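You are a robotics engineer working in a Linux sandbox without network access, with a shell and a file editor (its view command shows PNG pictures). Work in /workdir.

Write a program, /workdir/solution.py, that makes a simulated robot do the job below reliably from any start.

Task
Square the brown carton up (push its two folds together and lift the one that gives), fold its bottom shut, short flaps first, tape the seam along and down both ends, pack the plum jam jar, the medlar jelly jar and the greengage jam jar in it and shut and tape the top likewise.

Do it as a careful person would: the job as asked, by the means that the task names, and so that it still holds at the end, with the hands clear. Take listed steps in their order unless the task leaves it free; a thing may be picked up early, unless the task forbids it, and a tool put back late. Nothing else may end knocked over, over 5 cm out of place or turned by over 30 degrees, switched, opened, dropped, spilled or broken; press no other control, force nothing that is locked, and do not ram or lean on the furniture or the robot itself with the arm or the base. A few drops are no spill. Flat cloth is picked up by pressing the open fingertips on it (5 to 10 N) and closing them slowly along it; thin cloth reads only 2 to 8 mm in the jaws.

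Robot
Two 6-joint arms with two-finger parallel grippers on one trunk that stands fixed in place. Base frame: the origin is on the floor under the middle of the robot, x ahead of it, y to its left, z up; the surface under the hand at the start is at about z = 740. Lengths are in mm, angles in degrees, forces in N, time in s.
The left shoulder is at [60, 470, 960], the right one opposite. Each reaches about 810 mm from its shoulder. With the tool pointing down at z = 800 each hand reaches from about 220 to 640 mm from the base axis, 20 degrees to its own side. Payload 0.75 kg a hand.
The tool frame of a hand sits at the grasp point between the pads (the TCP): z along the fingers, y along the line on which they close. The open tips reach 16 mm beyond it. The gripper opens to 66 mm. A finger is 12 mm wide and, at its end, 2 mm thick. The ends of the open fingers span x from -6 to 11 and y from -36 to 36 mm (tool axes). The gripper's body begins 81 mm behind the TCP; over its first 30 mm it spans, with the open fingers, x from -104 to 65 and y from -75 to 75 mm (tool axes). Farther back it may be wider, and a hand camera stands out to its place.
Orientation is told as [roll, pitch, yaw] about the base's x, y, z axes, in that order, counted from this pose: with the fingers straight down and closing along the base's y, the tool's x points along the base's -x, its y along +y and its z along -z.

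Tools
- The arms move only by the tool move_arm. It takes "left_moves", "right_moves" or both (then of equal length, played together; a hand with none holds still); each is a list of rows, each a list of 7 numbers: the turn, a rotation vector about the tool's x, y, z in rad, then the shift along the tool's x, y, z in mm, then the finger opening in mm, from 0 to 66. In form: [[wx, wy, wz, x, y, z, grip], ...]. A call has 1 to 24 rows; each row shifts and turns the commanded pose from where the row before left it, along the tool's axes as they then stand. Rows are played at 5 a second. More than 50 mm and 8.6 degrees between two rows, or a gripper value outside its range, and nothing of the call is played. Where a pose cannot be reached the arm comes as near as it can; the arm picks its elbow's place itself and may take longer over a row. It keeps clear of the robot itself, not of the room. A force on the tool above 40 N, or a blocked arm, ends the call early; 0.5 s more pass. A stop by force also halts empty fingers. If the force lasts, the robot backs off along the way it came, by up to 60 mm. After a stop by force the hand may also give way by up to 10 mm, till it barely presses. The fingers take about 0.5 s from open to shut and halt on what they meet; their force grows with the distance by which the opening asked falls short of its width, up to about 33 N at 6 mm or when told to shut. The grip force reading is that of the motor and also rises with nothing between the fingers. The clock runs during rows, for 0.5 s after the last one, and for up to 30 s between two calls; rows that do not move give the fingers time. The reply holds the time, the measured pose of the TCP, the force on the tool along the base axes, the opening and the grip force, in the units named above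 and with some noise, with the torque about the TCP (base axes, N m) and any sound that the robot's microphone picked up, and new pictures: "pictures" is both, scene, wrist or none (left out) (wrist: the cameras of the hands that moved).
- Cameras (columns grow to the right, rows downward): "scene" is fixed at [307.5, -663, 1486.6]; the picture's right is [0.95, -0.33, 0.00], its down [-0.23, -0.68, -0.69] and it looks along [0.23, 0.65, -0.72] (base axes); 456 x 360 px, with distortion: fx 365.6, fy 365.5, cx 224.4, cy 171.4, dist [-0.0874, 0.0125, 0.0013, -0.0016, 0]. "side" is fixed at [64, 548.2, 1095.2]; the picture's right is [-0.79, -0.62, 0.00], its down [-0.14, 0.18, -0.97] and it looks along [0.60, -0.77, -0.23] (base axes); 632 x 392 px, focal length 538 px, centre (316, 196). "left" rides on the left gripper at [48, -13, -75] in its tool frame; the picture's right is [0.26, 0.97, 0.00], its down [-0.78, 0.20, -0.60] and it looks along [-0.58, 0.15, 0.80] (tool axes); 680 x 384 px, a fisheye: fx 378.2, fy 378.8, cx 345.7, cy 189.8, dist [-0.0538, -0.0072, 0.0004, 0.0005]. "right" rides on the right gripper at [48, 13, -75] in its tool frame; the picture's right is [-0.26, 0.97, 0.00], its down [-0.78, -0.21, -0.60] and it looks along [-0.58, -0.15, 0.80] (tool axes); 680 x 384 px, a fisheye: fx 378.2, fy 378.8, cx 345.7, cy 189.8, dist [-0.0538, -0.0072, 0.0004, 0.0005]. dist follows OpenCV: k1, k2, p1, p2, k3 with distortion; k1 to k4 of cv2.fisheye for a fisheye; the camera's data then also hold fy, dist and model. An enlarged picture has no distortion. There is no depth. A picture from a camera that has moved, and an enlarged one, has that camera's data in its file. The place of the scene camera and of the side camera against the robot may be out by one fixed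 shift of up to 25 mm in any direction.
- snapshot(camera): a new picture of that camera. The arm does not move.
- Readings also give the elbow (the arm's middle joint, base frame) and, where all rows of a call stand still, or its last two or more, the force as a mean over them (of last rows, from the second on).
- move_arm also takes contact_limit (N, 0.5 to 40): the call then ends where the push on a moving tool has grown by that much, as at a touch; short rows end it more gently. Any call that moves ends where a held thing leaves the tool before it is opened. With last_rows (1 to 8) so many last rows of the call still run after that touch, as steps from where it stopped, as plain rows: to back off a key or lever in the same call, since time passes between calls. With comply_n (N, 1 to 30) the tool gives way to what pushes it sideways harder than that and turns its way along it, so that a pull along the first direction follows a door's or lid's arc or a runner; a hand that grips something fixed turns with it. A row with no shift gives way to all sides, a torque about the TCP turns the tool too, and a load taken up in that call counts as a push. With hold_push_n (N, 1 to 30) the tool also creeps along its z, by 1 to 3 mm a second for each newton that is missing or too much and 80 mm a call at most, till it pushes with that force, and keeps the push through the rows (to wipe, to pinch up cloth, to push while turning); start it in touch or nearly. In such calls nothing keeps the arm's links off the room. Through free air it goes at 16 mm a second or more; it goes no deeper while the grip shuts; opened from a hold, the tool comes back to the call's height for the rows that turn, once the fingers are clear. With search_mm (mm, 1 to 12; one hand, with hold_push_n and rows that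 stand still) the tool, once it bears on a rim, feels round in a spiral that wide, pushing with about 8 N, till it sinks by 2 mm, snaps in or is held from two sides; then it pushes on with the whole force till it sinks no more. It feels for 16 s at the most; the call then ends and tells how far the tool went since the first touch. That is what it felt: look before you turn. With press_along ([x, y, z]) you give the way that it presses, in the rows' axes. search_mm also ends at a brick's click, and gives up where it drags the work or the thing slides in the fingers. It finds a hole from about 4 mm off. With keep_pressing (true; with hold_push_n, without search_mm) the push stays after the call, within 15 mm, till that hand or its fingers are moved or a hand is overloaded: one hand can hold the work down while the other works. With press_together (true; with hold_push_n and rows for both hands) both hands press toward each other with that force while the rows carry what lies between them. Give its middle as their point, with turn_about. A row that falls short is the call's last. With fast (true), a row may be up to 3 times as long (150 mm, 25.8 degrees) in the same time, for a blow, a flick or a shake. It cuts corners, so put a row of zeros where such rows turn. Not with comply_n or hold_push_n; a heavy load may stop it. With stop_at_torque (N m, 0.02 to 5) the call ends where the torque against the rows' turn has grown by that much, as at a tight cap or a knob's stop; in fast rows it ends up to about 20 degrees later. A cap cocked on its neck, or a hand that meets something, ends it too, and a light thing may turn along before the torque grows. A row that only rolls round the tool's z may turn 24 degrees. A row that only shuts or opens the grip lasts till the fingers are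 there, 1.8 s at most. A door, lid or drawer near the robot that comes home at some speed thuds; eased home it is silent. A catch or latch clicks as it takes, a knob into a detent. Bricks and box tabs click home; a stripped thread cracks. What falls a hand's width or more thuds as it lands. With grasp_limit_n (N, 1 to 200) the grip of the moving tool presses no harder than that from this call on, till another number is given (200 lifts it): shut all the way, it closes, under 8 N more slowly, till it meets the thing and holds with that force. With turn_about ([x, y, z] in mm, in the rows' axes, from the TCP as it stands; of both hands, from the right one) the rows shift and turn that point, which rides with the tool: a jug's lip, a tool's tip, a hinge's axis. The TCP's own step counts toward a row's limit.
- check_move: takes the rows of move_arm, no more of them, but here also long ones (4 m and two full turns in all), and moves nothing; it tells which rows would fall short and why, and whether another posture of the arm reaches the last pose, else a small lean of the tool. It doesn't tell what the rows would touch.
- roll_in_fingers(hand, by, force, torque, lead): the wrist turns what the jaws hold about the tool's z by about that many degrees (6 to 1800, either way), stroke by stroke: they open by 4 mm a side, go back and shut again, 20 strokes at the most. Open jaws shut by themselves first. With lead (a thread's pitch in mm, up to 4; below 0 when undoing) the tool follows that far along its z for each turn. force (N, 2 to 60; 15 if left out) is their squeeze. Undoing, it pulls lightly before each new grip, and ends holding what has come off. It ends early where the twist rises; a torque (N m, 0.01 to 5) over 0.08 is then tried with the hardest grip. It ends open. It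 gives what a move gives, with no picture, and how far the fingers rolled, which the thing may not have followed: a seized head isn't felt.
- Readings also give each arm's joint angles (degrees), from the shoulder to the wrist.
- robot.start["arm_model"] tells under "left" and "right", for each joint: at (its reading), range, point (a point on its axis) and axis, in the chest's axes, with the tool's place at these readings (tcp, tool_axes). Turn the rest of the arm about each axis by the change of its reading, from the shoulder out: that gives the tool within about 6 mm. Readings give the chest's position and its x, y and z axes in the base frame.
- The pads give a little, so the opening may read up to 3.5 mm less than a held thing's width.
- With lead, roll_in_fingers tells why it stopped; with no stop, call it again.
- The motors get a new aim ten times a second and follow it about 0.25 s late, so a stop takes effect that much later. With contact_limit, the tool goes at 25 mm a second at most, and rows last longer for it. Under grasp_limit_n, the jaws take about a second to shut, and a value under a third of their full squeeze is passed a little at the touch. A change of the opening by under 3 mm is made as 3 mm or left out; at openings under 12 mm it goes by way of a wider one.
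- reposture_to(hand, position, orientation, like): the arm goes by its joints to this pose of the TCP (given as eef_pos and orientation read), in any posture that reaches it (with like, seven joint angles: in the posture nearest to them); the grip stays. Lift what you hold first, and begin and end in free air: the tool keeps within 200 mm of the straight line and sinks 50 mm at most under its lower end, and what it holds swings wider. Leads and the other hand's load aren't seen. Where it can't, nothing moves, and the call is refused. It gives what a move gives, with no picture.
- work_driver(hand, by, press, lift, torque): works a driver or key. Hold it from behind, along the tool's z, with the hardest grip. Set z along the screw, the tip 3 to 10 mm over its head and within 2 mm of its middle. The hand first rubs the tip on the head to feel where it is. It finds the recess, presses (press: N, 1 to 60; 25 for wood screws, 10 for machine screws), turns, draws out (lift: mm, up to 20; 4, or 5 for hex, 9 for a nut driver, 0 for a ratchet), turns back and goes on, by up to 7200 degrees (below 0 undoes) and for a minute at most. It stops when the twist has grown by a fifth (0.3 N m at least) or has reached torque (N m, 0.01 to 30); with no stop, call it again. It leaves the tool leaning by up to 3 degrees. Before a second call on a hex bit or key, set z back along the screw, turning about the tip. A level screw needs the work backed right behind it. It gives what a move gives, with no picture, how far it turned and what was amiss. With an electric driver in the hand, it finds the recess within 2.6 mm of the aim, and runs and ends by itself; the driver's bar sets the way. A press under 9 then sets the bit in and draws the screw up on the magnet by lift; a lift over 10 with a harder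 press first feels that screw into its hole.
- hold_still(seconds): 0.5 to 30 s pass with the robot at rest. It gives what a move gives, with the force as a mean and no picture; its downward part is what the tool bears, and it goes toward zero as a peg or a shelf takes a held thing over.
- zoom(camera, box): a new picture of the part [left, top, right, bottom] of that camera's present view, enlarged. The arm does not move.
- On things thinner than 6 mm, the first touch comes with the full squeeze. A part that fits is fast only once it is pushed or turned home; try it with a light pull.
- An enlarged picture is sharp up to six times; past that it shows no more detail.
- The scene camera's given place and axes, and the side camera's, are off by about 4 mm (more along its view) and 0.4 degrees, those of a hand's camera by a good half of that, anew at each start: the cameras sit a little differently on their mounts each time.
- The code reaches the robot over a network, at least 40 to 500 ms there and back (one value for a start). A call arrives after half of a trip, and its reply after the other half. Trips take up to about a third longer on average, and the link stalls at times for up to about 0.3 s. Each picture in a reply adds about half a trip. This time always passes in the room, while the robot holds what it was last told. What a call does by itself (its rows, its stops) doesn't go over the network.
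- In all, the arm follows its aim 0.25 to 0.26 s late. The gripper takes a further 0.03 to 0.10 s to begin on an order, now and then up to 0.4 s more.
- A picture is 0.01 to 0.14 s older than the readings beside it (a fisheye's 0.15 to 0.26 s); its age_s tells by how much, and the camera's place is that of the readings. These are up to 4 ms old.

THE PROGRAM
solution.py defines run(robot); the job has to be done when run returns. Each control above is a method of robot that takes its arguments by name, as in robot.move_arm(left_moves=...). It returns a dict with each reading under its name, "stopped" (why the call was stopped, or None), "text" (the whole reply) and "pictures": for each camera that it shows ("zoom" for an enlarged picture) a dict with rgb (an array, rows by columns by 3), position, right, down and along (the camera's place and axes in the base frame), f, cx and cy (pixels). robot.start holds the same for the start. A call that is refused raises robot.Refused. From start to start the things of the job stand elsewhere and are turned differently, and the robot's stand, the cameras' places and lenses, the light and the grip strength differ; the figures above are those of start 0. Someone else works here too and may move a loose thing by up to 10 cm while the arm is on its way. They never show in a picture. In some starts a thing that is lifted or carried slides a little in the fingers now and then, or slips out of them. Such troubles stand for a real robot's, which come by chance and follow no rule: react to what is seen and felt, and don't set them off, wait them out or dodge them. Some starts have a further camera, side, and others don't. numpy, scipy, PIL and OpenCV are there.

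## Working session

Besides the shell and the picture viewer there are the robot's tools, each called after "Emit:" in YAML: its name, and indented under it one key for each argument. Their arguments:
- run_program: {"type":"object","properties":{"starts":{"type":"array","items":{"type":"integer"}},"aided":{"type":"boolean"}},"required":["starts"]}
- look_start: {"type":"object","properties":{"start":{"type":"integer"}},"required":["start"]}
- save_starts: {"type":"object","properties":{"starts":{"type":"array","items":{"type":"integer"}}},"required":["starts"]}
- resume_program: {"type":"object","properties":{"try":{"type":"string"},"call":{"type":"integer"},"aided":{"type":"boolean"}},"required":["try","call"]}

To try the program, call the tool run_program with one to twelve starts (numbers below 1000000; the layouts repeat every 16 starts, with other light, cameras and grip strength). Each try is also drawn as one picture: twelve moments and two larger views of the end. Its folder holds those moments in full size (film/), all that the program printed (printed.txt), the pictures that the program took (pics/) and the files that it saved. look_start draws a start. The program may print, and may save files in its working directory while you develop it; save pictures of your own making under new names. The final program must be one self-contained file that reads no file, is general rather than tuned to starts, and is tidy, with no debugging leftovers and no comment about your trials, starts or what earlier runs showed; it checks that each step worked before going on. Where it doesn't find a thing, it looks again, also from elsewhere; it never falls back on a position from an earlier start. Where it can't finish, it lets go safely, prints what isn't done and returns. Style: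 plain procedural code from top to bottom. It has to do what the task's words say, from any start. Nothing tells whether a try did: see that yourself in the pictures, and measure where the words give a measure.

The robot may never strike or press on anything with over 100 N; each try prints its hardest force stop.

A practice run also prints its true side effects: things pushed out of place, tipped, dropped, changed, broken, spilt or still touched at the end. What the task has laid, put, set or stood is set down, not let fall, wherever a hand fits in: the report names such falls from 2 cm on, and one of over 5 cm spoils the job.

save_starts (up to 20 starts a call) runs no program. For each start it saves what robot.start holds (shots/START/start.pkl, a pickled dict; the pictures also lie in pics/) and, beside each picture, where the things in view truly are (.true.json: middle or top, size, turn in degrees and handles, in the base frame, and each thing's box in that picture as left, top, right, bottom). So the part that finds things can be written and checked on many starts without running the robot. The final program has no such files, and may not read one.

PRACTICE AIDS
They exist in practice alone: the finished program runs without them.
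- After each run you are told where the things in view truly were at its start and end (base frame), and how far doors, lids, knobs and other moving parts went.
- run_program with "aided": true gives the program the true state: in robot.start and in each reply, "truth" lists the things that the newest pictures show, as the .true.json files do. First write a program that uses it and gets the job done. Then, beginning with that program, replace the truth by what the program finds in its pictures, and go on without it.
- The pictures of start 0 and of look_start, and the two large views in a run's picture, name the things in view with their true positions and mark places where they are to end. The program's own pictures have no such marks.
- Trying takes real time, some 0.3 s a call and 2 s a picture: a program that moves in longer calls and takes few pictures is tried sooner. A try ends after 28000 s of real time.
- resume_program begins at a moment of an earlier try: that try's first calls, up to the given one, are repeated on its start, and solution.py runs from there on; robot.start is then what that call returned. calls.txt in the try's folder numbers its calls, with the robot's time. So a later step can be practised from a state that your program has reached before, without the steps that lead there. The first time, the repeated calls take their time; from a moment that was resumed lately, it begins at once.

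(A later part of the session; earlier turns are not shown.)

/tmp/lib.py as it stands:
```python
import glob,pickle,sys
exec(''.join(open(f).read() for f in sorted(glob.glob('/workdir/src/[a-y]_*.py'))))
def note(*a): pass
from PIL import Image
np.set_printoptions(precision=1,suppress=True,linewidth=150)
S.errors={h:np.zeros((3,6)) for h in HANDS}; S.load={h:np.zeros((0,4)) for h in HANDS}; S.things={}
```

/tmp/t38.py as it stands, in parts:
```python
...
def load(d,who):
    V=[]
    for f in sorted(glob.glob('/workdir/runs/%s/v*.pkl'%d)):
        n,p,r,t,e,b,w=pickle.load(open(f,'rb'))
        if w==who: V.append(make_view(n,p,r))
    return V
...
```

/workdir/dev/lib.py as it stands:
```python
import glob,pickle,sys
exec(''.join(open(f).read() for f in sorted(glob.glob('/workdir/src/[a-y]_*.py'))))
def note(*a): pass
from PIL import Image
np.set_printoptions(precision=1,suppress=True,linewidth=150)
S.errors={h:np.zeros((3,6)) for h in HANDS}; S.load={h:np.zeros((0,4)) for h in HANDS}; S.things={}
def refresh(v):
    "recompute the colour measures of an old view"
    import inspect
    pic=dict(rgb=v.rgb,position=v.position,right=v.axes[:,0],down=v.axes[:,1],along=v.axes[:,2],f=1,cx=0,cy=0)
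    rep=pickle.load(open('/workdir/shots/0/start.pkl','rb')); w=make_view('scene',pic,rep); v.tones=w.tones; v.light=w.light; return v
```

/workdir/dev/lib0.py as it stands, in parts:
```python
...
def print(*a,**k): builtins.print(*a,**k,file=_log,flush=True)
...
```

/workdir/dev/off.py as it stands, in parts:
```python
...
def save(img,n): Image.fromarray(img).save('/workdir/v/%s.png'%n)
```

Emit:
run_program:
  starts: [0,6,13,2]
  aided: true

```text
start 0: the program ran to its end; ended at 165 s after 94 calls; force stops 0; side effects: none; picture: runs/065_start0/film.png
truly, at the start (base frame, mm): brown carton middle [497.0, -119.0, 742.0], turned -86.0 degrees; plum jam jar middle [435.0, 91.0, 772.0], turned 158.0 degrees; brown carton inside top [455.0, -122.0, 813.0], turned -86.0 degrees; medlar jelly jar middle [532.0, 63.0, 772.0], turned 121.0 degrees; greengage jam jar middle [642.0, 91.0, 772.0], turned 161.0 degrees; brown carton left bottom flap middle [415.0, -94.0, 748.0], turned to 0.0 degrees (shut 90.0, open 0.0); brown carton front bottom flap middle [413.0, -125.0, 742.0], turned to 0.0 degrees (shut 90.0, open 0.0); brown carton back bottom flap middle [423.0, -264.0, 751.0], turned to 0.0 degrees (shut 90.0, open 0.0); brown carton left wall middle [495.0, -89.0, 748.0], turned to 2.0 degrees (shut 90.0, open 0.0); brown carton right bottom flap middle [429.0, -294.0, 744.0], turned to -0.0 degrees (shut 90.0, open 0.0); brown carton back wall middle [507.0, -258.0, 751.0], turned to 178.0 degrees (shut 90.0, open 0.0); brown carton right wall middle [509.0, -288.0, 744.0], turned to 2.0 degrees (shut 90.0, open 0.0); brown carton left top flap middle [574.0, -83.0, 748.0], turned to 0.0 degrees (shut 90.0, open 0.0);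 brown carton front top flap middle [580.0, -112.0, 742.0], turned to 0.0 degrees (shut 90.0, open 0.0); brown carton back top flap middle [591.0, -252.0, 751.0], turned to 0.0 degrees (shut 90.0, open 0.0)
truly, at the end (base frame, mm): brown carton middle [497.0, -119.0, 742.0], turned -86.0 degrees; plum jam jar middle [598.0, 398.0, 772.0], turned -157.0 degrees; brown carton inside top [455.0, -122.0, 813.0], turned -86.0 degrees; medlar jelly jar middle [506.0, 400.0, 772.0], turned 151.0 degrees; greengage jam jar middle [642.0, 91.0, 772.0], turned 161.0 degrees; brown carton left top flap middle [574.0, -83.0, 748.0], turned to 0.0 degrees (shut 90.0, open 0.0); brown carton left wall middle [495.0, -89.0, 748.0], turned to 2.0 degrees (shut 90.0, open 0.0); brown carton front top flap middle [580.0, -112.0, 742.0], turned to 0.0 degrees (shut 90.0, open 0.0); brown carton left bottom flap middle [415.0, -94.0, 748.0], turned to 0.0 degrees (shut 90.0, open 0.0); brown carton front bottom flap middle [413.0, -125.0, 742.0], turned to 0.0 degrees (shut 90.0, open 0.0); leaflet middle [854.0, -150.0, 873.0], turned -90.0 degrees; brown carton back top flap middle [591.0, -252.0, 751.0], turned to 0.0 degrees (shut 90.0, open 0.0); brown carton back wall middle [507.0, -258.0, 751.0], turned to 178.0 degrees (shut 90.0, open 0.0); brown carton back bottom flap middle [423.0, -264.0, 751.0], turned to 0.0 degrees (shut 90.0, open 0.0); brown carton right wall middle [509.0, -288.0, 744.0], turned to 2.0 degrees (shut 90.0, open 0.0)
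truly, parts that move: brown carton left bottom flap turns from 90 (shut) to 0 (open) degrees: 0 at the start, 0 to 0 on the way, 0 at the end; brown carton front bottom flap turns from 90 (shut) to 0 (open) degrees: 0 at the start, 0 to 0 on the way, 0 at the end; brown carton back bottom flap turns from 90 (shut) to 0 (open) degrees: 0 at the start, 0 to 0 on the way, 0 at the end; brown carton left wall turns from 90 (shut) to 0 (open) degrees: 2 at the start, 2 to 2 on the way, 2 at the end; brown carton right bottom flap turns from 90 (shut) to 0 (open) degrees: -0 at the start, -0 to -0 on the way, -0 at the end; brown carton back wall turns from 90 (shut) to 0 (open) degrees: 178 at the start, 178 to 178 on the way, 178 at the end; brown carton right wall turns from 90 (shut) to 0 (open) degrees: 2 at the start, 2 to 2 on the way, 2 at the end; brown carton left top flap turns from 90 (shut) to 0 (open) degrees: 0 at the start, 0 to 0 on the way, 0 at the end

start 6: the program ran to its end; ended at 784 s after 516 calls; force stops 1, the hardest at 42 N; side effects: none; picture: runs/065_start6/film.png
truly, at the start (base frame, mm): brown carton middle [268.0, -156.0, 742.0], turned -92.0 degrees; plum jam jar middle [379.0, 238.0, 772.0], turned -120.0 degrees; brown carton inside top [226.0, -154.0, 813.0], turned -92.0 degrees; medlar jelly jar middle [323.0, 158.0, 772.0], turned -87.0 degrees; greengage jam jar middle [417.0, 37.0, 772.0], turned 110.0 degrees; brown carton left top flap middle [349.0, -129.0, 748.0], turned to 0.0 degrees (shut 90.0, open 0.0); brown carton left wall middle [270.0, -126.0, 748.0], turned to 2.0 degrees (shut 90.0, open 0.0); brown carton front top flap middle [352.0, -159.0, 742.0], turned to 0.0 degrees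 (shut 90.0, open 0.0); brown carton left bottom flap middle [190.0, -122.0, 748.0], turned to 0.0 degrees (shut 90.0, open 0.0); brown carton back top flap middle [347.0, -299.0, 751.0], turned to 0.0 degrees (shut 90.0, open 0.0); brown carton back wall middle [263.0, -295.0, 751.0], turned to 178.0 degrees (shut 90.0, open 0.0); brown carton front bottom flap middle [185.0, -152.0, 742.0], turned to 0.0 degrees (shut 90.0, open 0.0); brown carton right top flap middle [342.0, -329.0, 744.0], turned to -0.0 degrees (shut 90.0, open 0.0); brown carton right wall middle [262.0, -326.0, 744.0], turned to 2.0 degrees (shut 90.0, open 0.0); leaflet middle [610.0, -202.0, 873.0], turned -86.0 degrees; brown carton back bottom flap middle [179.0, -292.0, 751.0], turned to 0.0 degrees (shut 90.0, open 0.0)
truly, at the end (base frame, mm): plum jam jar middle [595.0, 409.0, 772.0], turned -89.0 degrees; brown carton inside top [315.0, 11.0, 813.0], turned -86.0 degrees; medlar jelly jar middle [499.0, 410.0, 772.0], turned -42.0 degrees; greengage jam jar middle [511.0, 62.0, 772.0], turned 135.0 degrees; brown carton back bottom flap middle [283.0, -131.0, 750.0], turned to 0.3 degrees (shut 90.0, open 0.0); brown carton left bottom flap middle [276.0, 39.0, 748.0], turned to 0.1 degrees (shut 90.0, open 0.0); brown carton right bottom flap middle [289.0, -161.0, 744.0], turned to 0.1 degrees (shut 90.0, open 0.0); brown carton front bottom flap middle [274.0, 8.0, 742.0], turned to 0.0 degrees (shut 90.0, open 0.0); brown carton left wall middle [355.0, 44.0, 748.0], turned to 2.0 degrees (shut 90.0, open 0.0); brown carton back wall middle [367.0, -126.0, 751.0], turned to 178.0 degrees (shut 90.0, open 0.0); brown carton right wall middle [369.0, -156.0, 744.0], turned to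 2.0 degrees (shut 90.0, open 0.0); brown carton left top flap middle [435.0, 49.0, 748.0], turned to -0.1 degrees (shut 90.0, open 0.0); brown carton back top flap middle [450.0, -120.0, 750.0], turned to 0.1 degrees (shut 90.0, open 0.0); brown carton right top flap middle [449.0, -150.0, 744.0], turned to 0.1 degrees (shut 90.0, open 0.0); brown carton front top flap middle [441.0, 20.0, 742.0], turned to 0.3 degrees (shut 90.0, open 0.0); leaflet middle [619.0, -201.0, 873.0], turned -87.0 degrees
truly, parts that move: brown carton left top flap turns from 90 (shut) to 0 (open) degrees: 0 at the start, -0.2 to 0 on the way, -0.1 at the end; brown carton left wall turns from 90 (shut) to 0 (open) degrees: 2 at the start, 2 to 2.1 on the way, 2 at the end; brown carton front top flap turns from 90 (shut) to 0 (open) degrees: 0 at the start, 0 to 0.6 on the way, 0.3 at the end; brown carton left bottom flap turns from 90 (shut) to 0 (open) degrees: 0 at the start, 0 to 0.1 on the way, 0.1 at the end; brown carton back top flap turns from 90 (shut) to 0 (open) degrees: 0 at the start, -0.1 to 0.1 on the way, 0.1 at the end; brown carton back wall turns from 90 (shut) to 0 (open) degrees: 178 at the start, 178 to 178 on the way, 178 at the end; brown carton front bottom flap turns from 90 (shut) to 0 (open) degrees: 0 at the start, 0 to 0 on the way, 0 at the end; brown carton right top flap turns from 90 (shut) to 0 (open) degrees: -0 at the start, -0 to 0.1 on the way, 0.1 at the end

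start 13: the program ran to its end; ended at 567 s after 321 calls; force stops 0; side effects: none; picture: runs/065_start13/film.png
truly, at the start (base frame, mm): brown carton middle [359.0, -215.0, 742.0], turned -6.0 degrees; plum jam jar middle [404.0, -14.0, 772.0], turned 19.0 degrees; brown carton inside top [354.0, -256.0, 813.0], turned -6.0 degrees; medlar jelly jar middle [434.0, 85.0, 772.0], turned -146.0 degrees; greengage jam jar middle [553.0, 38.0, 772.0], turned -20.0 degrees; brown carton back bottom flap middle [488.0, -314.0, 751.0], turned to 0.0 degrees (shut 90.0, open 0.0); red tape gun middle [405.0, -503.0, 769.0], turned -7.0 degrees; brown carton right bottom flap middle [519.0, -313.0, 744.0], turned to -0.0 degrees (shut 90.0, open 0.0); brown carton front bottom flap middle [349.0, -298.0, 742.0], turned to 0.0 degrees (shut 90.0, open 0.0); brown carton left bottom flap middle [320.0, -291.0, 748.0], turned to 0.0 degrees (shut 90.0, open 0.0); brown carton back wall middle [498.0, -230.0, 751.0], turned to 178.0 degrees (shut 90.0, open 0.0); brown carton left top flap middle [338.0, -132.0, 748.0], turned to 0.0 degrees (shut 90.0, open 0.0); brown carton front top flap middle [368.0, -131.0, 742.0], turned to 0.0 degrees (shut 90.0, open 0.0); brown carton left wall middle [329.0, -211.0, 748.0], turned to 2.0 degrees (shut 90.0, open 0.0); brown carton back top flap middle [507.0, -147.0, 751.0], turned to 0.0 degrees (shut 90.0, open 0.0); leaflet middle [746.0, -266.0, 873.0], turned -80.0 degrees
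truly, at the end (base frame, mm): brown carton middle [405.0, 223.0, 742.0], turned -87.0 degrees; plum jam jar middle [503.0, 404.0, 772.0], turned 65.0 degrees; brown carton inside top [363.0, 221.0, 813.0], turned -87.0 degrees; medlar jelly jar middle [592.0, 405.0, 772.0], turned -101.0 degrees; greengage jam jar middle [547.0, 318.0, 772.0], turned 10.0 degrees; brown carton left wall middle [403.0, 268.0, 787.0], turned to 37.0 degrees (shut 90.0, open 0.0); brown carton left top flap middle [483.0, 272.0, 787.0], turned to 0.3 degrees (shut 90.0, open 0.0); brown carton left bottom flap middle [323.0, 264.0, 787.0], turned to 0.0 degrees (shut 90.0, open 0.0); brown carton front bottom flap middle [322.0, 219.0, 742.0], turned to 0.3 degrees (shut 90.0, open 0.0); brown carton back wall middle [411.0, 111.0, 830.0], turned to 143.0 degrees (shut 90.0, open 0.0); brown carton back top flap middle [494.0, 115.0, 830.0], turned to 0.4 degrees (shut 90.0, open 0.0); brown carton back bottom flap middle [327.0, 107.0, 830.0], turned to 0.5 degrees (shut 90.0, open 0.0); brown carton right wall middle [413.0, 66.0, 784.0], turned to 37.0 degrees (shut 90.0, open 0.0); brown carton right top flap middle [493.0, 70.0, 784.0], turned to 0.1 degrees (shut 90.0, open 0.0); brown carton right bottom flap middle [333.0, 63.0, 784.0], turned to 0.3 degrees (shut 90.0, open 0.0)
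truly, parts that move: brown carton back bottom flap turns from 90 (shut) to 0 (open) degrees: 0 at the start, 0 to 1.5 on the way, 0.5 at the end; brown carton right bottom flap turns from 90 (shut) to 0 (open) degrees: -0 at the start, -1 to 0.3 on the way, 0.3 at the end; brown carton front bottom flap turns from 90 (shut) to 0 (open) degrees: 0 at the start, 0 to 0.3 on the way, 0.3 at the end; brown carton left bottom flap turns from 90 (shut) to 0 (open) degrees: 0 at the start, 0 to 0 on the way, 0 at the end; brown carton back wall turns from 90 (shut) to 0 (open) degrees: 178 at the start, 90.9 to 178 on the way, 143 at the end; brown carton left top flap turns from 90 (shut) to 0 (open) degrees: 0 at the start, -0.1 to 0.5 on the way, 0.3 at the end; brown carton front top flap turns from 90 (shut) to 0 (open) degrees: 0 at the start, 0 to 1.2 on the way, 1.2 at the end; brown carton left wall turns from 90 (shut) to 0 (open) degrees: 2 at the start, 2 to 89.1 on the way, 37 at the end

start 2: the program ran to its end; ended at 1467 s after 879 calls; force stops 0; side effects: none; picture: runs/065_start2/film.png
truly, at the start (base frame, mm): brown carton middle [429.0, -66.0, 742.0], turned -78.0 degrees; plum jam jar middle [284.0, 167.0, 772.0], turned -147.0 degrees; brown carton inside top [388.0, -75.0, 813.0], turned -78.0 degrees; medlar jelly jar middle [421.0, 375.0, 772.0], turned 125.0 degrees; greengage jam jar middle [491.0, 258.0, 772.0], turned -63.0 degrees; brown carton left bottom flap middle [345.0, -53.0, 748.0], turned to 0.0 degrees (shut 90.0, open 0.0); brown carton front bottom flap middle [347.0, -83.0, 742.0], turned to 0.0 degrees (shut 90.0, open 0.0); brown carton left wall middle [423.0, -36.0, 748.0], turned to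 2.0 degrees (shut 90.0, open 0.0); brown carton left top flap middle [501.0, -20.0, 748.0], turned to 0.0 degrees (shut 90.0, open 0.0); brown carton front top flap middle [511.0, -48.0, 742.0], turned to 0.0 degrees (shut 90.0, open 0.0); brown carton back bottom flap middle [377.0, -220.0, 751.0], turned to 0.0 degrees (shut 90.0, open 0.0); brown carton back wall middle [458.0, -203.0, 751.0], turned to 178.0 degrees (shut 90.0, open 0.0); brown carton right bottom flap middle [387.0, -249.0, 744.0], turned to -0.0 degrees (shut 90.0, open 0.0); brown carton right wall middle [465.0, -232.0, 744.0], turned to 2.0 degrees (shut 90.0, open 0.0); brown carton back top flap middle [540.0, -185.0, 751.0], turned to 0.0 degrees (shut 90.0, open 0.0); leaflet middle [753.0, -96.0, 873.0], turned -97.0 degrees
truly, at the end (base frame, mm): brown carton middle [335.0, -168.0, 790.0], turned 154.0 degrees
truly, parts that move: brown carton left bottom flap turns from 90 (shut) to 0 (open) degrees: 0 at the start, -3.7 to 105.8 on the way, 89.7 at the end; brown carton front bottom flap turns from 90 (shut) to 0 (open) degrees: 0 at the start, -4.5 to 90.3 on the way, 90 at the end; brown carton left wall turns from 90 (shut) to 0 (open) degrees: 2 at the start, 2 to 135 on the way, 88.7 at the end; brown carton left top flap turns from 90 (shut) to 0 (open) degrees: 0 at the start, 0 to 104.8 on the way, 90 at the end; brown carton front top flap turns from 90 (shut) to 0 (open) degrees: 0 at the start, -2.1 to 90.4 on the way, 90.2 at the end; brown carton back bottom flap turns from 90 (shut) to 0 (open) degrees: 0 at the start, -5.5 to 90.3 on the way, 90 at the end; brown carton back wall turns from 90 (shut) to 0 (open) degrees: 178 at the start, 45 to 178 on the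 way, 91.3 at the end; brown carton right bottom flap turns from 90 (shut) to 0 (open) degrees: -0 at the start, -0 to 106.8 on the way, 89.7 at the end
```

```bash
cd /workdir; for s in 0 6; do echo == $s; cut -c1-190 runs/065_start$s/log.txt | head -120; done
```

```text
== 0
calibrated (498 -188 -86) 6 left:((1.5 0.34 -0.07 -4.7 0.31 -0.64) (-0.01 -0.7 -0.38 0.08 0.09 -0.11) (0.67 -1.8 1.2 -0.11 -0.37 0.02)) right:((1.4 0.12 0.71 -4 -0.45 0.65) (0.01 0.7 1.2 -0.
slots 4.5 5.2
plum jam jar:((430 90 0) 0 0.87) medlar jelly jar:((522 62 0) 0 0.74) greengage jam jar:((626 86 0) 0 0.79) ((536 -484 0) 8 0.66) ((755 -150 0) 0 0.98)
parking ((590 400 740) (500 400 740) (545 315 740) (500 490 740) (590 490 740) (630 310 740) (410 480 740))
plum jam jar (431 93 0) 0.74 0.86
plum jam jar held 15 47 (-0.49 0.11 -0.29)
medlar jelly jar (526 65 0) 0.72 0.95
medlar jelly jar held 15 47 (-0.74 -0.5 -2)
greengage jam jar (638 93 0) 0.81 0.77
REACH left:((32 68 18 3.1 68 4.4) -2.4)
File "solution.py", line 1540, in move_jar lean = pick_jar(hand, name, (15, 25, 35, 45, 55)) File "solution.py", line 1510, in pick_jar go(hand, moved(pose, Z * 45), moved(pose, Z * 22)) Fil
== 6
calibrated (259 -229 -92) 6 left:((0.45 0.22 -0.39 0.62 -0.1 -2.6) (-0.08 -1.9 -0.3 -0.09 0.24 -0.04) (0.78 1.3 0.03 0.22 -0.55 -0.02)) right:((0.22 -0.6 0.82 -2.4 2 2.2) (0.08 1.9 -2.2 0.02
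slots 3.9 4.6
plum jam jar:((374 230 0) 0 0.68) medlar jelly jar:((318 150 0) 0 0.6) greengage jam jar:((410 30 0) 0 0.73) ((472 -500 0) 0 0.63) ((505 -215 0) 4 0.97)
parking ((590 400 740) (500 400 740) (545 315 740) (500 490 740) (590 490 740) (630 310 740) (410 480 740))
plum jam jar (374 233 0) 0.79 0.97
plum jam jar held 15 47 (-0.67 0.18 0.13)
medlar jelly jar (319 155 0) 0.68 1
medlar jelly jar held 15 47 (0.82 0.51 -0.82)
greengage jam jar (410 33 0) 0.82 0.95
greengage jam jar held 15 46 (0.94 0.43 -0.46)
STOP stopped in row 1 (left hand): the held thing left the tool; the commanded pose is now the measured one
survey 0.97 C (258 -230 745) yaw -92 up (57 -2 -0) sq 1.5 
  is C (266 -226 746) yaw -92 up (57 -2 -0) sq 2 
STOP stopped in row 3 (right hand): the force on the tool passed its limit at 42 N (the readings are from after the stop); the commanded pose is now the measured one
dragged C (270 -221 747) yaw -93 up (57 -3 0) sq 2  L (0 0 0) (1 1 -0) 66 R (0 0 0) (4 4 2) 30
survey 1 C (264 -213 747) yaw -85 up (57 5 -0) sq 2.8 
  is C (270 -210 746) yaw -85 up (57 5 -0) sq 2 
dragged C (342 -64 747) yaw -65 up (52 24 -0) sq 2  L (-2 2 -1) (1 -0 0) 66 R (-2 2 4) (-8 -11 19) 31
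survey 0.97 C (335 -69 747) yaw -65 up (52 24 1) sq 2.6 
  is C (341 -64 746) yaw -65 up (52 24 -0) sq 2 
dragged C (363 -54 746) yaw -87 up (57 3 -0) sq 2  L (-1 -1 -1) (-2 -6 8) 29 R (-1 1 5) (1 4 6) 30
survey 0.96 C (354 -59 747) yaw -87 up (57 3 1) sq 2.7 
  is C (362 -54 746) yaw -87 up (57 3 -0) sq 2 
calibrated (355 -61 -88) 8 left:((0.53 0.17 -0.46 0.52 -0.11 -2.9) (-0.19 -1.8 -3.5 -0.22 0.3 -0.05) (-0.25 0.86 1 -0.03 -0.43 -0.05)) right:((0.01 0.23 0.32 -2.4 2.2 2.5) (0.19 1.8 -1.8 0.0
CK flat t 399.0
recheck open_carton 0.83 (2.2 1.4 -2.1)
squeezed C (362 -56 746) yaw -87 up (57 3 -0) sq 2  L (-2 -3 1) (-4 20 2) 0 R (-1 7 4) (-1 -17 2) 50
6 span 47
10 span 48
15 span 49
opening C (358 -80 746) yaw -81 up (57 9 -0) sq 2  L (-23 -27 6) (-2 1 1) 0 R (-1 31 0) (0 0 -3) 50
22 span 51
30 span 50
40 span 52
opening C (358 -80 746) yaw -81 up (57 9 -0) sq 2  L (-12 -20 5) (0 -0 1) 0 R (3 20 -5) (0 0 -3) 50
52 span 57
65 span 68
80 span 94
opening C (358 -80 746) yaw -81 up (57 9 -0) sq 2  L (-3 -10 2) (1 -1 1) 0 R (0 12 -4) (-3 -3 2) 50
92 span 114
102 span 134
110 span 151
opening C (358 -80 746) yaw -81 up (57 9 -0) sq 2  L (-3 -8 1) (0 -1 1) 0 R (-3 9 -8) (-4 -3 1) 50
left out C (358 -80 746) yaw -81 up (57 9 -0) sq 2  L (-2 0 -0) (4 -1 -3) 0 R (-5 -0 -9) (-2 -2 1) 50
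overbent C (358 -80 746) yaw -81 up (57 9 -0) sq 2  L (-3 0 -0) (3 -0 -2) 0 R (-2 0 -9) (0 -0 -0) 50
survey 1 C (349 -85 746) yaw -82 up (57 8 0) sq 3.4 
  is C (358 -80 746) yaw -81 up (57 9 -0) sq 2 
survey 0.99 C (350 -86 745) yaw -81 up (57 9 0) sq 2.6 
  is C (358 -80 746) yaw -81 up (57 9 -0) sq 2 
dragged C (368 -50 746) yaw -87 up (57 3 -0) sq 2  L (0 0 -2) (-2 -2 6) 30 R (1 0 0) (0 -4 14) 31
survey 0.94 C (360 -57 745) yaw -88 up (57 2 0) sq 1.9 
  is C (367 -50 746) yaw -87 up (57 3 -0) sq 2 
recheck open_carton 0.85 (-0.22 1.2 -1.1)
squeezed C (367 -53 746) yaw -88 up (57 2 -0) sq 2  L (-0 -3 3) (-4 23 3) 0 R (-1 7 3) (-1 -20 3) 50
6 span 60
10 span 61
15 span 63
opening C (366 -61 746) yaw -87 up (57 3 -0) sq 2  L (-28 -33 9) (-2 1 1) 0 R (-2 39 0) (1 0 -4) 50
22 span 65
30 span 61
40 span 61
opening C (366 -61 746) yaw -87 up (57 3 -0) sq 2  L (-13 -23 8) (1 -1 0) 0 R (4 25 -7) (1 -0 -4) 50
52 span 62
65 span 70
80 span 95
opening C (366 -61 746) yaw -87 up (57 3 -0) sq 2  L (-3 -9 2) (1 -1 1) 0 R (1 14 -5) (-3 -3 1) 50
92 span 116
102 span 135
110 span 151
opening C (366 -61 746) yaw -87 up (57 3 -0) sq 2  L (-3 -7 -0) (0 0 2) 0 R (-2 11 -11) (-4 -3 1) 50
left out C (366 -61 746) yaw -87 up (57 3 -0) sq 2  L (-3 0 -1) (3 -0 -2) 0 R (-6 -1 -9) (-2 -4 1) 50
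overbent C (366 -61 746) yaw -87 up (57 3 -0) sq 2  L (-3 0 -1) (2 -2 -2) 0 R (-2 -1 -9) (-1 -1 -1) 50
survey 0.95 C (358 -67 746) yaw -88 up (57 2 0) sq 4.8 
  is C (366 -61 746) yaw -87 up (57 3 -0) sq 2 
survey 0.95 C (359 -68 745) yaw -88 up (57 2 0) sq 3.8 
  is C (366 -61 746) yaw -87 up (57 3 -0) sq 2 
recheck open_carton 0.85 (1 0.43 -1.2)
squeezed C (362 -45 746) yaw -89 up (57 1 -0) sq 2  L (-24 -33 10) (-2 2 1) 0 R (-20 35 8) (-2 -1 2) 50
6 span 0.14
10 span 1.3
15 span 4
opening C (362 -45 746) yaw -89 up (57 1 -0) sq 2  L (-23 -34 11) (0 0 -0) 0 R (-4 36 -2) (0 0 -4) 50
22 span 7.2
30 span 4.3
40 span 4
opening C (362 -45 746) yaw -89 up (57 1 -0) sq 2  L (-12 -24 9) (0 0 0) 0 R (3 24 -7) (1 -1 -3) 50
survey 0.96 C (353 -53 744) yaw -90 up (57 0 1) sq 3 
  is C (362 -45 746) yaw -89 up (57 1 -0) sq 2 
survey 0.97 C (354 -53 743) yaw -90 up (57 0 1) sq 2.7 
  is C (362 -45 746) yaw -89 up (57 1 -0) sq 2 
recheck open_carton 0.87 (1.3 1.6 0.59)
squeezed C (361 -48 747) yaw -89 up (57 1 -1) sq 2  L (1 -2 2) (-3 28 2) 0 R (-3 5 2) (-3 -28 1) 50
6 span -0.15
10 span 0.15
15 span -0.59
opening C (362 -48 759) yaw -89 up (57 1 -1) sq 2  L (1 -2 1) (0 28 -1) 0 R (-3 1 -2) (2 -27 -2) 50
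22 span -1.2
30 span -1.3
40 span -1.8
opening C (370 -38 787) yaw -88 up (57 2 0) sq 2  L (7 3 0) (-2 21 8) 0 R (9 -15 -0) (-3 -28 4) 50
survey 0.93 C (369 -100 743) yaw -87 up (57 3 0) sq 2.8 
  is C (376 -93 746) yaw -86 up (57 4 -0) sq 2 
survey 0.93 C (369 -100 744) yaw -87 up (57 3 0) sq 3 
  is C (376 -93 746) yaw -86 up (57 4 -0) sq 2 
dragged C (366 -48 747) yaw -86 up (57 4 -0) sq 2  L (-0 -1 0) (1 0 0) 66 R (1 -0 -1) (-2 -6 8) 30
survey 0.98 C (359 -56 744) yaw -87 up (57 3 0) sq 2 
  is C (365 -48 746) yaw -86 up (57 4 -0) sq 2 
recheck open_carton 0.88 (0.5 2.2 -1.7)
squeezed C (363 -51 746) yaw -87 up (57 3 0) sq 2  L (2 -3 2) (-3 15 3) 0 R (-0 4 2) (-2 -14 2) 50
6 span 39
10 span 39
15 span 42
opening C (362 -56 746) yaw -86 up (57 4 -0) sq 2  L (-14 -21 5) (-2 1 2) 0 R (-1 25 1) (-0 2 -3) 50
22 span 45
30 span 46
40 span 50
opening C (362 -56 746) yaw -86 up (57 4 -0) sq 2  L (-7 -17 5) (0 1 -0) 0 R (2 18 -4) (0 0 -3) 50
52 span 58
65 span 72
80 span 97
```

```bash
cd /workdir && echo == 13; cut -c1-190 runs/065_start13/log.txt | sed -n '3,200p' | grep -v span | head -70; echo == 2; cut -c1-170 runs/065_start2/log.txt | sed -n '3,200p' | grep -v -E "lag \(|jar" | head -130
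```

```text
== 13
plum jam jar:((402 -18 0) 0 0.89) medlar jelly jar:((430 78 0) 0 0.66) greengage jam jar:((546 30 0) 0 0.73) ((396 -492 0) 348 0.71) ((645 -290 0) 10 0.92)
parking ((590 400 740) (500 400 740) (545 315 740) (500 490 740) (590 490 740) (630 310 740) (410 480 740))
medlar jelly jar (431 85 0) 0.72 1
medlar jelly jar held 15 47 (0.12 -0.13 -0.14)
plum jam jar (399 -13.3 0) 0.66 0.9
plum jam jar held 15 46 (0.07 -0.35 1.2)
greengage jam jar (548 37 0) 0.72 0.94
greengage jam jar held 25 47 (-0.56 -0.6 -1.5)
survey 0.99 C (424 -225 746) yaw -7.1 up (7 57 0) sq 2.1 
  is C (428 -222 746) yaw -6.5 up (6 57 -0) sq 2 
dragged C (416 -87 747) yaw 6.8 up (-7 57 -0) sq 2  L (0 6 1) (2 -0 1) 66 R (-1 1 3) (-4 -8 8) 30
survey 1 C (411 -89 745) yaw 6.4 up (-6 57 -0) sq 1.8 
  is C (416 -87 746) yaw 6.8 up (-7 57 0) sq 2 
dragged C (409 -55 746) yaw -32 up (30 49 0) sq 2  L (4 3 -2) (-6 4 10) 29 R (-2 1 3) (6 1 9) 30
survey 1 C (403 -57 745) yaw -32 up (30 49 0) sq 1.7 
  is C (407 -55 746) yaw -31 up (30 49 0) sq 2 
dragged C (409 -57 746) yaw -71 up (54 18 0) sq 2  L (3 2 -0) (-3 4 7) 29 R (-2 -1 3) (6 -0 11) 30
survey 0.98 C (405 -59 745) yaw -71 up (54 18 -0) sq 2 
  is C (408 -57 746) yaw -71 up (54 19 0) sq 2 
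dragged C (408 -54 746) yaw -88 up (57 2 0) sq 2  L (-1 0 -2) (-4 1 10) 29 R (-1 0 4) (6 3 5) 30
survey 0.99 C (404 -58 745) yaw -89 up (57 1 -0) sq 2.1 
  is C (408 -54 746) yaw -88 up (57 2 0) sq 2 
calibrated (406 -57 -89) 8 left:((0.77 0.37 -0.17 -1.8 -0.42 2.2) (-0.14 -2.2 -2.3 -0.14 0.01 -0.06) (-0.4 0.52 1.4 -0.04 -0.47 -0.07)) right:((0.37 -0 0.3 -3 1.8 -0.17) (0.14 2.2 0.06 0.05 
CK flat t 486.6
recheck open_carton 0.96 (-0.19 -0.12 -2.1)
squeezed C (408 -54 747) yaw -88 up (57 2 0) sq 2.9  L (-2 -2 -2) (-3 20 2) 0 R (2 2 3) (-0 -20 2) 50
opening C (408 -52 762) yaw -88 up (57 2 -0) sq 15.3  L (-2 -2 -2) (-3 18 2) 0 R (2 1 1) (0 -17 -1) 50
opening C (407 -39 788) yaw -88 up (57 2 0) sq 39  L (-0 -3 -2) (-3 12 4) 0 R (4 -2 -0) (0 -12 3) 50
opening C (407 0 813) yaw -89 up (57 1 -0) sq 78  L (1 -2 -3) (-2 5 4) 0 R (7 -6 10) (-1 -8 14) 50
opening C (419 27 875) yaw -83 up (57 6 -2) sq 47  L (2 -2 -2) (-1 5 4) 0 R (0 -6 -3) (-5 -12 7) 51
left out C (409 126 800) yaw -88 up (57 2 0) sq 47  L (-1 -4 -2) (2 -0 -3) 0 R (-6 -0 -13) (-2 -3 2) 50
overbent C (408 168 786) yaw -87 up (57 3 -0) sq 38  L (-0 -4 -1) (2 -1 -3) 0 R (-1 -0 -9) (-1 -2 -1) 50
survey 0.94 C (408 165 786) yaw -87 up (57 3 0) sq 37 
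  is C (408 167 786) yaw -87 up (57 3 -0) sq 37 
File "solution.py", line 1925, in s2 def s2(): square_up(); checkpoint('square') File "solution.py", line 1195, in square_up open_carton(tilt, force) File "solution.py", line 1158, in open_c
== 2
parking ((590 400 740) (500 400 740) (545 315 740) (500 490 740) (590 490 740) (630 310 740) (410 480 740))
survey 0.98 C (446 -134 745) yaw -78 up (56 12 0) sq 1.8 
  is C (444 -134 746) yaw -78 up (56 12 0) sq 2 
dragged C (402 -56 747) yaw -76 up (56 14 -0) sq 2  L (-1 -0 -4) (1 0 2) 66 R (-0 -0 2) (0 -9 15) 31
survey 0.98 C (402 -54 745) yaw -76 up (55 14 -0) sq 2 
  is C (402 -56 746) yaw -76 up (56 14 0) sq 2 
dragged C (402 -57 746) yaw -90 up (57 0 0) sq 2  L (1 -1 -1) (-3 -3 8) 29 R (-1 1 4) (3 4 8) 30
survey 0.99 C (402 -54 746) yaw -89 up (57 1 0) sq 2 
  is C (401 -55 746) yaw -89 up (57 1 0) sq 2 
calibrated (404 -53 -89) 8 left:((-0.15 -0.26 0.22 0.01 -1.1 -0.83) (-0.11 -0.24 -2.4 -0.25 0.27 0.01) (-4 0.6 5 -0.06 -0.45 -0.12)) right:((-0.45 -0.21 0.4 1.4 -1.3 0.02
CK flat t 364.8
recheck open_carton 0.92 (0.78 -0.12 -1.1)
squeezed C (401 -54 746) yaw -89 up (57 1 0) sq 2  L (-1 -1 2) (-5 22 5) 0 R (1 1 2) (0 -21 1) 50
6 span 70
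10 span 67
15 span 70
opening C (400 -61 746) yaw -88 up (57 2 0) sq 2  L (-29 -35 8) (-2 2 2) 0 R (-0 37 -1) (0 0 -3) 50
22 span 73
30 span 70
40 span 70
opening C (400 -61 746) yaw -88 up (57 2 0) sq 2  L (-15 -25 8) (1 -0 1) 0 R (5 25 -7) (0 -0 -4) 50
52 span 71
65 span 83
80 span 107
opening C (400 -60 746) yaw -88 up (57 2 0) sq 2  L (-6 -14 5) (-1 -2 6) 0 R (2 14 -5) (-4 -3 0) 50
92 span 130
102 span 149
110 span 167
opening C (400 -60 746) yaw -88 up (57 2 0) sq 2  L (-7 -14 5) (-1 -2 5) 0 R (-1 12 -10) (-4 -4 1) 50
left out C (400 -60 746) yaw -88 up (57 2 0) sq 2  L (-2 1 -0) (1 -0 -3) 0 R (-5 -1 -10) (-2 -3 0) 50
overbent C (400 -60 746) yaw -88 up (57 2 0) sq 2  L (-1 1 0) (1 -0 -3) 0 R (-3 -1 -12) (-1 -1 -1) 50
survey 0.98 C (404 -58 746) yaw -88 up (57 2 -0) sq 4.4 
  is C (400 -60 746) yaw -88 up (57 2 0) sq 2 
survey 0.98 C (403 -59 744) yaw -88 up (57 2 0) sq 3.3 
  is C (400 -60 746) yaw -88 up (57 2 0) sq 2 
recheck open_carton 0.93 (-0.3 -1.3 0.35)
squeezed C (401 -59 748) yaw -88 up (57 2 -0) sq 3  L (-0 -1 -0) (-4 26 2) 0 R (-1 2 -0) (-4 -25 2) 50
6 span 0.45
10 span 1.5
15 span 2.9
opening C (401 -57 763) yaw -88 up (57 2 -0) sq 15.8  L (-0 -1 1) (-2 23 1) 0 R (-1 2 1) (5 -19 0) 50
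22 span 7.2
30 span 11.7
40 span 21
opening C (401 -44 790) yaw -89 up (57 1 -0) sq 41  L (1 -2 1) (0 14 0) 0 R (2 0 2) (-1 -14 6) 50
52 span 31
65 span 47
80 span 74
opening C (400 -2 813) yaw -89 up (57 1 0) sq 80  L (2 -0 -1) (1 4 -1) 0 R (4 1 11) (-1 -7 18) 50
92 span 93
102 span 109
110 span 110
opening C (402 25 813) yaw -90 up (57 -0 -0) sq 104  L (11 11 -2) (-3 14 1) 0 R (7 -11 14) (-5 -13 27) 50
left out C (394 30 794) yaw -89 up (57 1 0) sq 134  L (2 -1 -1) (4 -1 -3) 0 R (-3 -1 -9) (-3 -3 2) 50
overbent C (403 62 793) yaw -89 up (57 1 -0) sq 135  L (1 -1 -1) (4 -0 -2) 0 R (6 3 12) (-5 -8 10) 50
survey 0.98 C (408 20 813) yaw -89 up (57 1 0) sq 91 
  is C (404 18 814) yaw -89 up (57 1 -0) sq 91 
CK square t 518.8
recheck stand_up 0.98 (0.29 0.18 -0.95)
pinch 2.5 (1.3 1.4 0.41)
pinched C (411 18 814) yaw -91 up (57 -1 -0) sq 89  L (1 1 0) (-1 4 1) 2 R (-2 0 3) (1 -1 -2) 66
up C (394 -18 874) yaw -88 up (50 5 -28) sq 97  L (0 1 3) (-3 6 -2) 2 R (-2 -0 3) (-0 -0 -0) 66
up C (370 -69 888) yaw -73 up (19 12 -53) sq 97 lb:-4 L (1 1 5) (-7 8 -3) 2 R (-2 -0 3) (1 0 -0) 66
upended C (367 -101 860) yaw -25 up (-0 0 -57) sq 90  L (-0 0 0) (-1 1 2) 2 R (-3 -0 4) (1 0 0) 66
survey 0.78 C (373 -103 859) yaw -24 up (-0 1 -57) sq 85 
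survey 0.8 C (374 -102 858) yaw -25 up (-0 0 -57) sq 86 
  is C (371 -104 859) yaw -25 up (-0 0 -57) sq 86 
CK stands t 578.1
recheck fold_short_flaps 0.8 (-0.37 -0.62 0.54)
short held C (371 -98 859) yaw -26 up (-0 0 -57) sq 87 lb:106 rb:105 L (2 1 -2) (5 -8 2) 0 R (-7 7 -1) (-2 -0 3) 0
wedged C (374 -104 863) yaw -21 up (-1 2 -57) sq 92 lb:103 rb:90 L (3 -0 -9) (3 -7 0) 0 R (3 -2 -1) (4 3 1) 51
left long C (370 -109 860) yaw -19.9 up (-0 -1 -57) sq 92 lb:101 bb:90 rb:90 L (-4 -2 -2) (11 -2 7) 66 R (-1 -7 -3) (-2 -3 -2) 50
right long C (368 -104 858) yaw -22 up (-0 -1 -57) sq 90 lb:90 fb:90 bb:88 rb:90 bt:13 L (0 0 -3) (10 -5 5) 66 R (0 1 1) (-0 -2 9) 0
survey 0.94 C (367 -106 858) yaw -19.7 up (0 -0 -57) sq 89 fb:48 bb:52 lb:86 rb:88
  is C (364 -107 859) yaw -20 up (0 0 -57) sq 90 lb:87 fb:48 bb:52 rb:87
CK shut1 t 684.6
gun (528 -446 7.3) (-0.16 1.9 -0.67) 1 (525 -451 769) 7
gun (529 -447 7.1) (1.3 -0.79 -0.22) 0.99 (525 -451 769) 7
   seat (-1.5 -3.3 -1.2 0.1 0.04 0.34) 0.89
   seat (-1.9 -1.5 -2.2 -0.92 0.39 0.03) 0.84
held C (362 -109 859) yaw -21 up (-0 0 -57) sq 90 lb:90 fb:90 ft:4 bb:90 rb:90 L (-3 -1 1) (-6 10 17) 25 R (2 1 7) (1 1 -4) 22
   seat (0.34 -1.6 -0.88 -1.1 0.89 -4.1) 0.77
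posture left 21 0 (49 38 57 30 58 129)
   seat (-1.1 -4.2 1.8 0.96 3.3 2.2) 0.84
   seat (-0.42 -2.6 -0.18 0.06 2.2 -1.4) 0.86
   seat (-0.8 -1.4 -1.1 -1.4 3.6 -1.6) 0.8
posture right 25 0 (1.6 27 73 -1.5 81 171)
survey 0.95 C (366 -105 859) yaw -20 up (0 0 -57) sq 90 fb:90 bb:83 lb:86 rb:87
  is C (364 -106 859) yaw -20 up (-0 0 -57) sq 90 lb:90 fb:90 bb:90 rb:90
CK taped1 t 887.3
recheck carry_box 0.87 (1.3 0.01 -0.66)
carried C (365 53 793) yaw -180 up (-2 -0 57) sq 89 lb:90 fb:90 bb:90 rb:90 L (1 3 1) (-1 13 5) 66 R (-2 4 2) (-6 -14 5) 66
survey 0.97 C (368 52 789) yaw -180 up (-0 0 57) sq 89 fb:90 bb:83 lb:86 rb:87
  is C (365 51 790) yaw -180 up (-0 -0 57) sq 89 lb:90 fb:90 bb:90 rb:90
CK upright t 966.4
in C (365 51 790) yaw -180 up (-0 0 57) sq 89 lb:90 fb:90 bb:90 rb:90 L (-1 -1 3) (-0 2 5) 47
in C (365 51 790) yaw -180 up (-0 -0 57) sq 89 lb:90 fb:90 bb:90 rb:90 L (1 -2 6) (-2 2 9) 46
in C (365 48 790) yaw -179 up (-0 -0 57) sq 89 lb:90 fb:90 bb:90 rb:90 L (3 -1 9) (-0 4 14) 44
posture left 23 2 (23 44 118 -67 -72 -1.7)
recheck carry_box 0.65 (0.5 -3.6 0.2)
carried C (368 -99 790) yaw 155 up (-0 0 57) sq 89 lb:90 fb:90 bb:90 rb:90 L (1 2 3) (-2 17 4) 66 R (-0 2 2) (-8 -12 9) 66
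survey 0.96 C (372 -97 789) yaw 155 up (0 -0 57) sq 90 fb:90 bb:83 lb:86 rb:87
  is C (369 -99 790) yaw 155 up (0 0 57) sq 89 lb:90 fb:90 bb:90 rb:90
CK packed t 1165.4
recheck fold_short_flaps 0.88 (-0.07 -0.95 -0.53)
short held C (369 -95 790) yaw 154 up (0 -0 57) sq 89 lb:90 fb:90 lt:104 bb:90 rb:90 rt:104 L (6 4 -2) (1 0 0) 0 R (-3 4 -0) (-5 -1 1) 0
wedged C (372 -99 790) yaw 153 up (-0 -0 57) sq 89 lb:90 fb:90 lt:84 bb:90 rb:90 rt:92 L (-1 1 -6) (2 -7 -3) 0 R (1 -0 3) (2 1 3) 46
left long C (365 -103 790) yaw 154 up (0 0 57) sq 89 lb:90 fb:90 lt:89 bb:90 rb:90 bt:88 rt:97 L (-4 -3 1) (5 6 14) 66 R (-6 -5 -3) (-2 -2 -8) 46
right long C (363 -100 790) yaw 154 up (0 -0 57) sq 89 lb:90 fb:90 lt:90 ft:90 bb:90 rb:90 bt:87 rt:90 L (-1 -1 -0) (-5 1 2) 66 R (0 2 2) (5 2 7) 0
survey 1 C (366 -98 790) yaw 155 up (0 -0 57) sq 89 fb:90 bb:83 lb:86 rb:87 ft:48 bt:52 lt:87 rt:86
  is C (363 -100 790) yaw 154 up (-0 0 57) sq 89 lb:90 fb:90 lt:88 ft:48 bb:90 rb:90 bt:52 rt:88
CK shut2 t 1267.9
gun (534 -441 10.3) (-1.4 -3.2 2.3) 1 (531 -447 769) 10
gun (535 -442 10.1) (0.46 -0.44 -0.21) 1 (531 -447 769) 10
   seat (-1.5 -3.3 -0.92 0.01 -1.1 0.25) 0.89
   seat (-1.6 -2 -0.8 -0.17 -0.86 0.13) 0.85
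held C (364 -101 790) yaw 154 up (-0 -0 57) sq 89 lb:90 fb:90 lt:90 ft:90 bb:90 rb:90 bt:90 rt:90 L (0 0 0) (-8 16 25) 24 R (-0 1 1) (-2 0 -2) 22
   seat (0.87 -1.6 -0.21 -1.7 1.1 -5.7) 0.88
posture left 19.2 0 (48 41 65 35 49 121)
   seat (-1.1 -4.5 3.6 1.1 3.3 2.3) 0.83
   seat (-0.18 -2.4 0.82 0.35 4 -1.2) 0.89
   seat (0.15 -2.5 -0.29 1.1 5.9 -0.14) 0.86
posture right 25 0 (1.6 27 73 -1.5 81 171)
survey 0.94 C (367 -101 790) yaw 154 up (-0 -0 57) sq 89 fb:90 bb:83 lb:86 rb:87 ft:82 bt:81 lt:87 rt:82
  is C (365 -102 790) yaw 154 up (-0 -0 57) sq 89 lb:90 fb:90 lt:90 ft:90 bb:90 rb:90 bt:90 rt:90
CK taped2 t 1462.8
```

View /workdir/runs/065_start2/film.png

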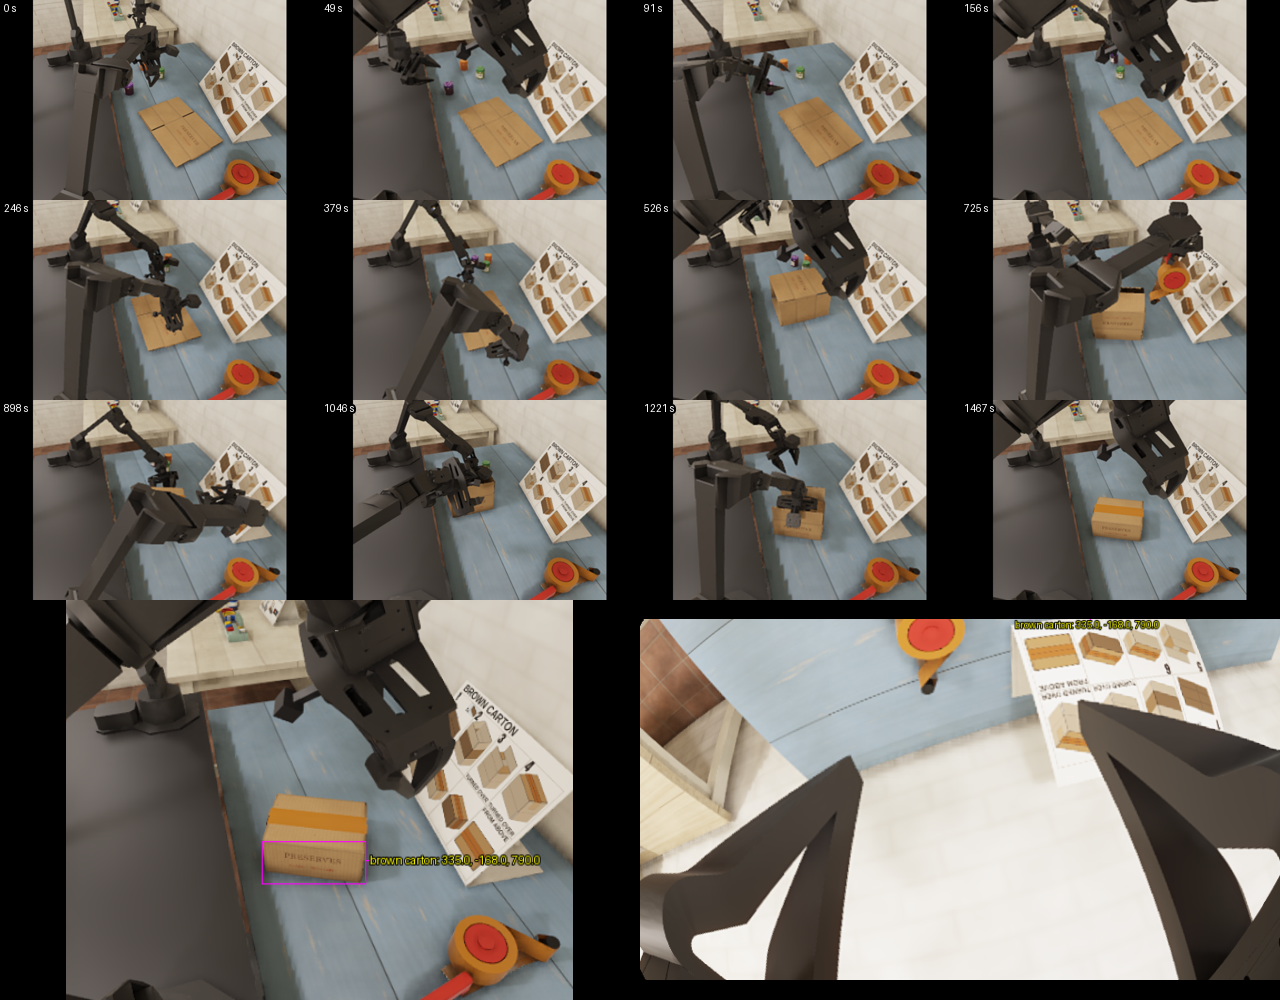

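```bash
cd /workdir && cat > dev/vm.py <<'EOF'
"""python3 dev/vm.py RUN caller cols scale [first last] : montage of saved views by caller -> v/a.png"""
import sys,glob,pickle,numpy as np
from PIL import Image
d,who,cols,sc=sys.argv[1],sys.argv[2],int(sys.argv[3]),float(sys.argv[4]); ims=[]
exec(open('/workdir/dev/lib.py').read())
for f in sorted(glob.glob('/workdir/runs/%s/v*.pkl'%d)):
    x=pickle.load(open(f,'rb'))
    if x[-1] in who.split(',') or f[-7:-4] in who.split(','): ims.append(x[1]['rgb']); print(f[-8:],x[0],x[2]['time_s'],end='; ')
if len(sys.argv)>5: ims=ims[int(sys.argv[5]):int(sys.argv[6])]
w,h=int(680*sc),int(384*sc); M=Image.new('RGB',(w*cols,h*((len(ims)+cols-1)//cols)))
for i,im in enumerate(ims): M.paste(Image.fromarray(im).resize((w,h),Image.LANCZOS),(i%cols*w,i//cols*h))
M.save('/workdir/v/a.png')
EOF
python3 dev/vm.py 065_start2 inspect 3 0.75
```

```text
v096.pkl left 868.8; v097.pkl left 874.2; v098.pkl right 885.8; v140.pkl left 1445.3; v141.pkl left 1451.1; v142.pkl right 1461.4; 
```

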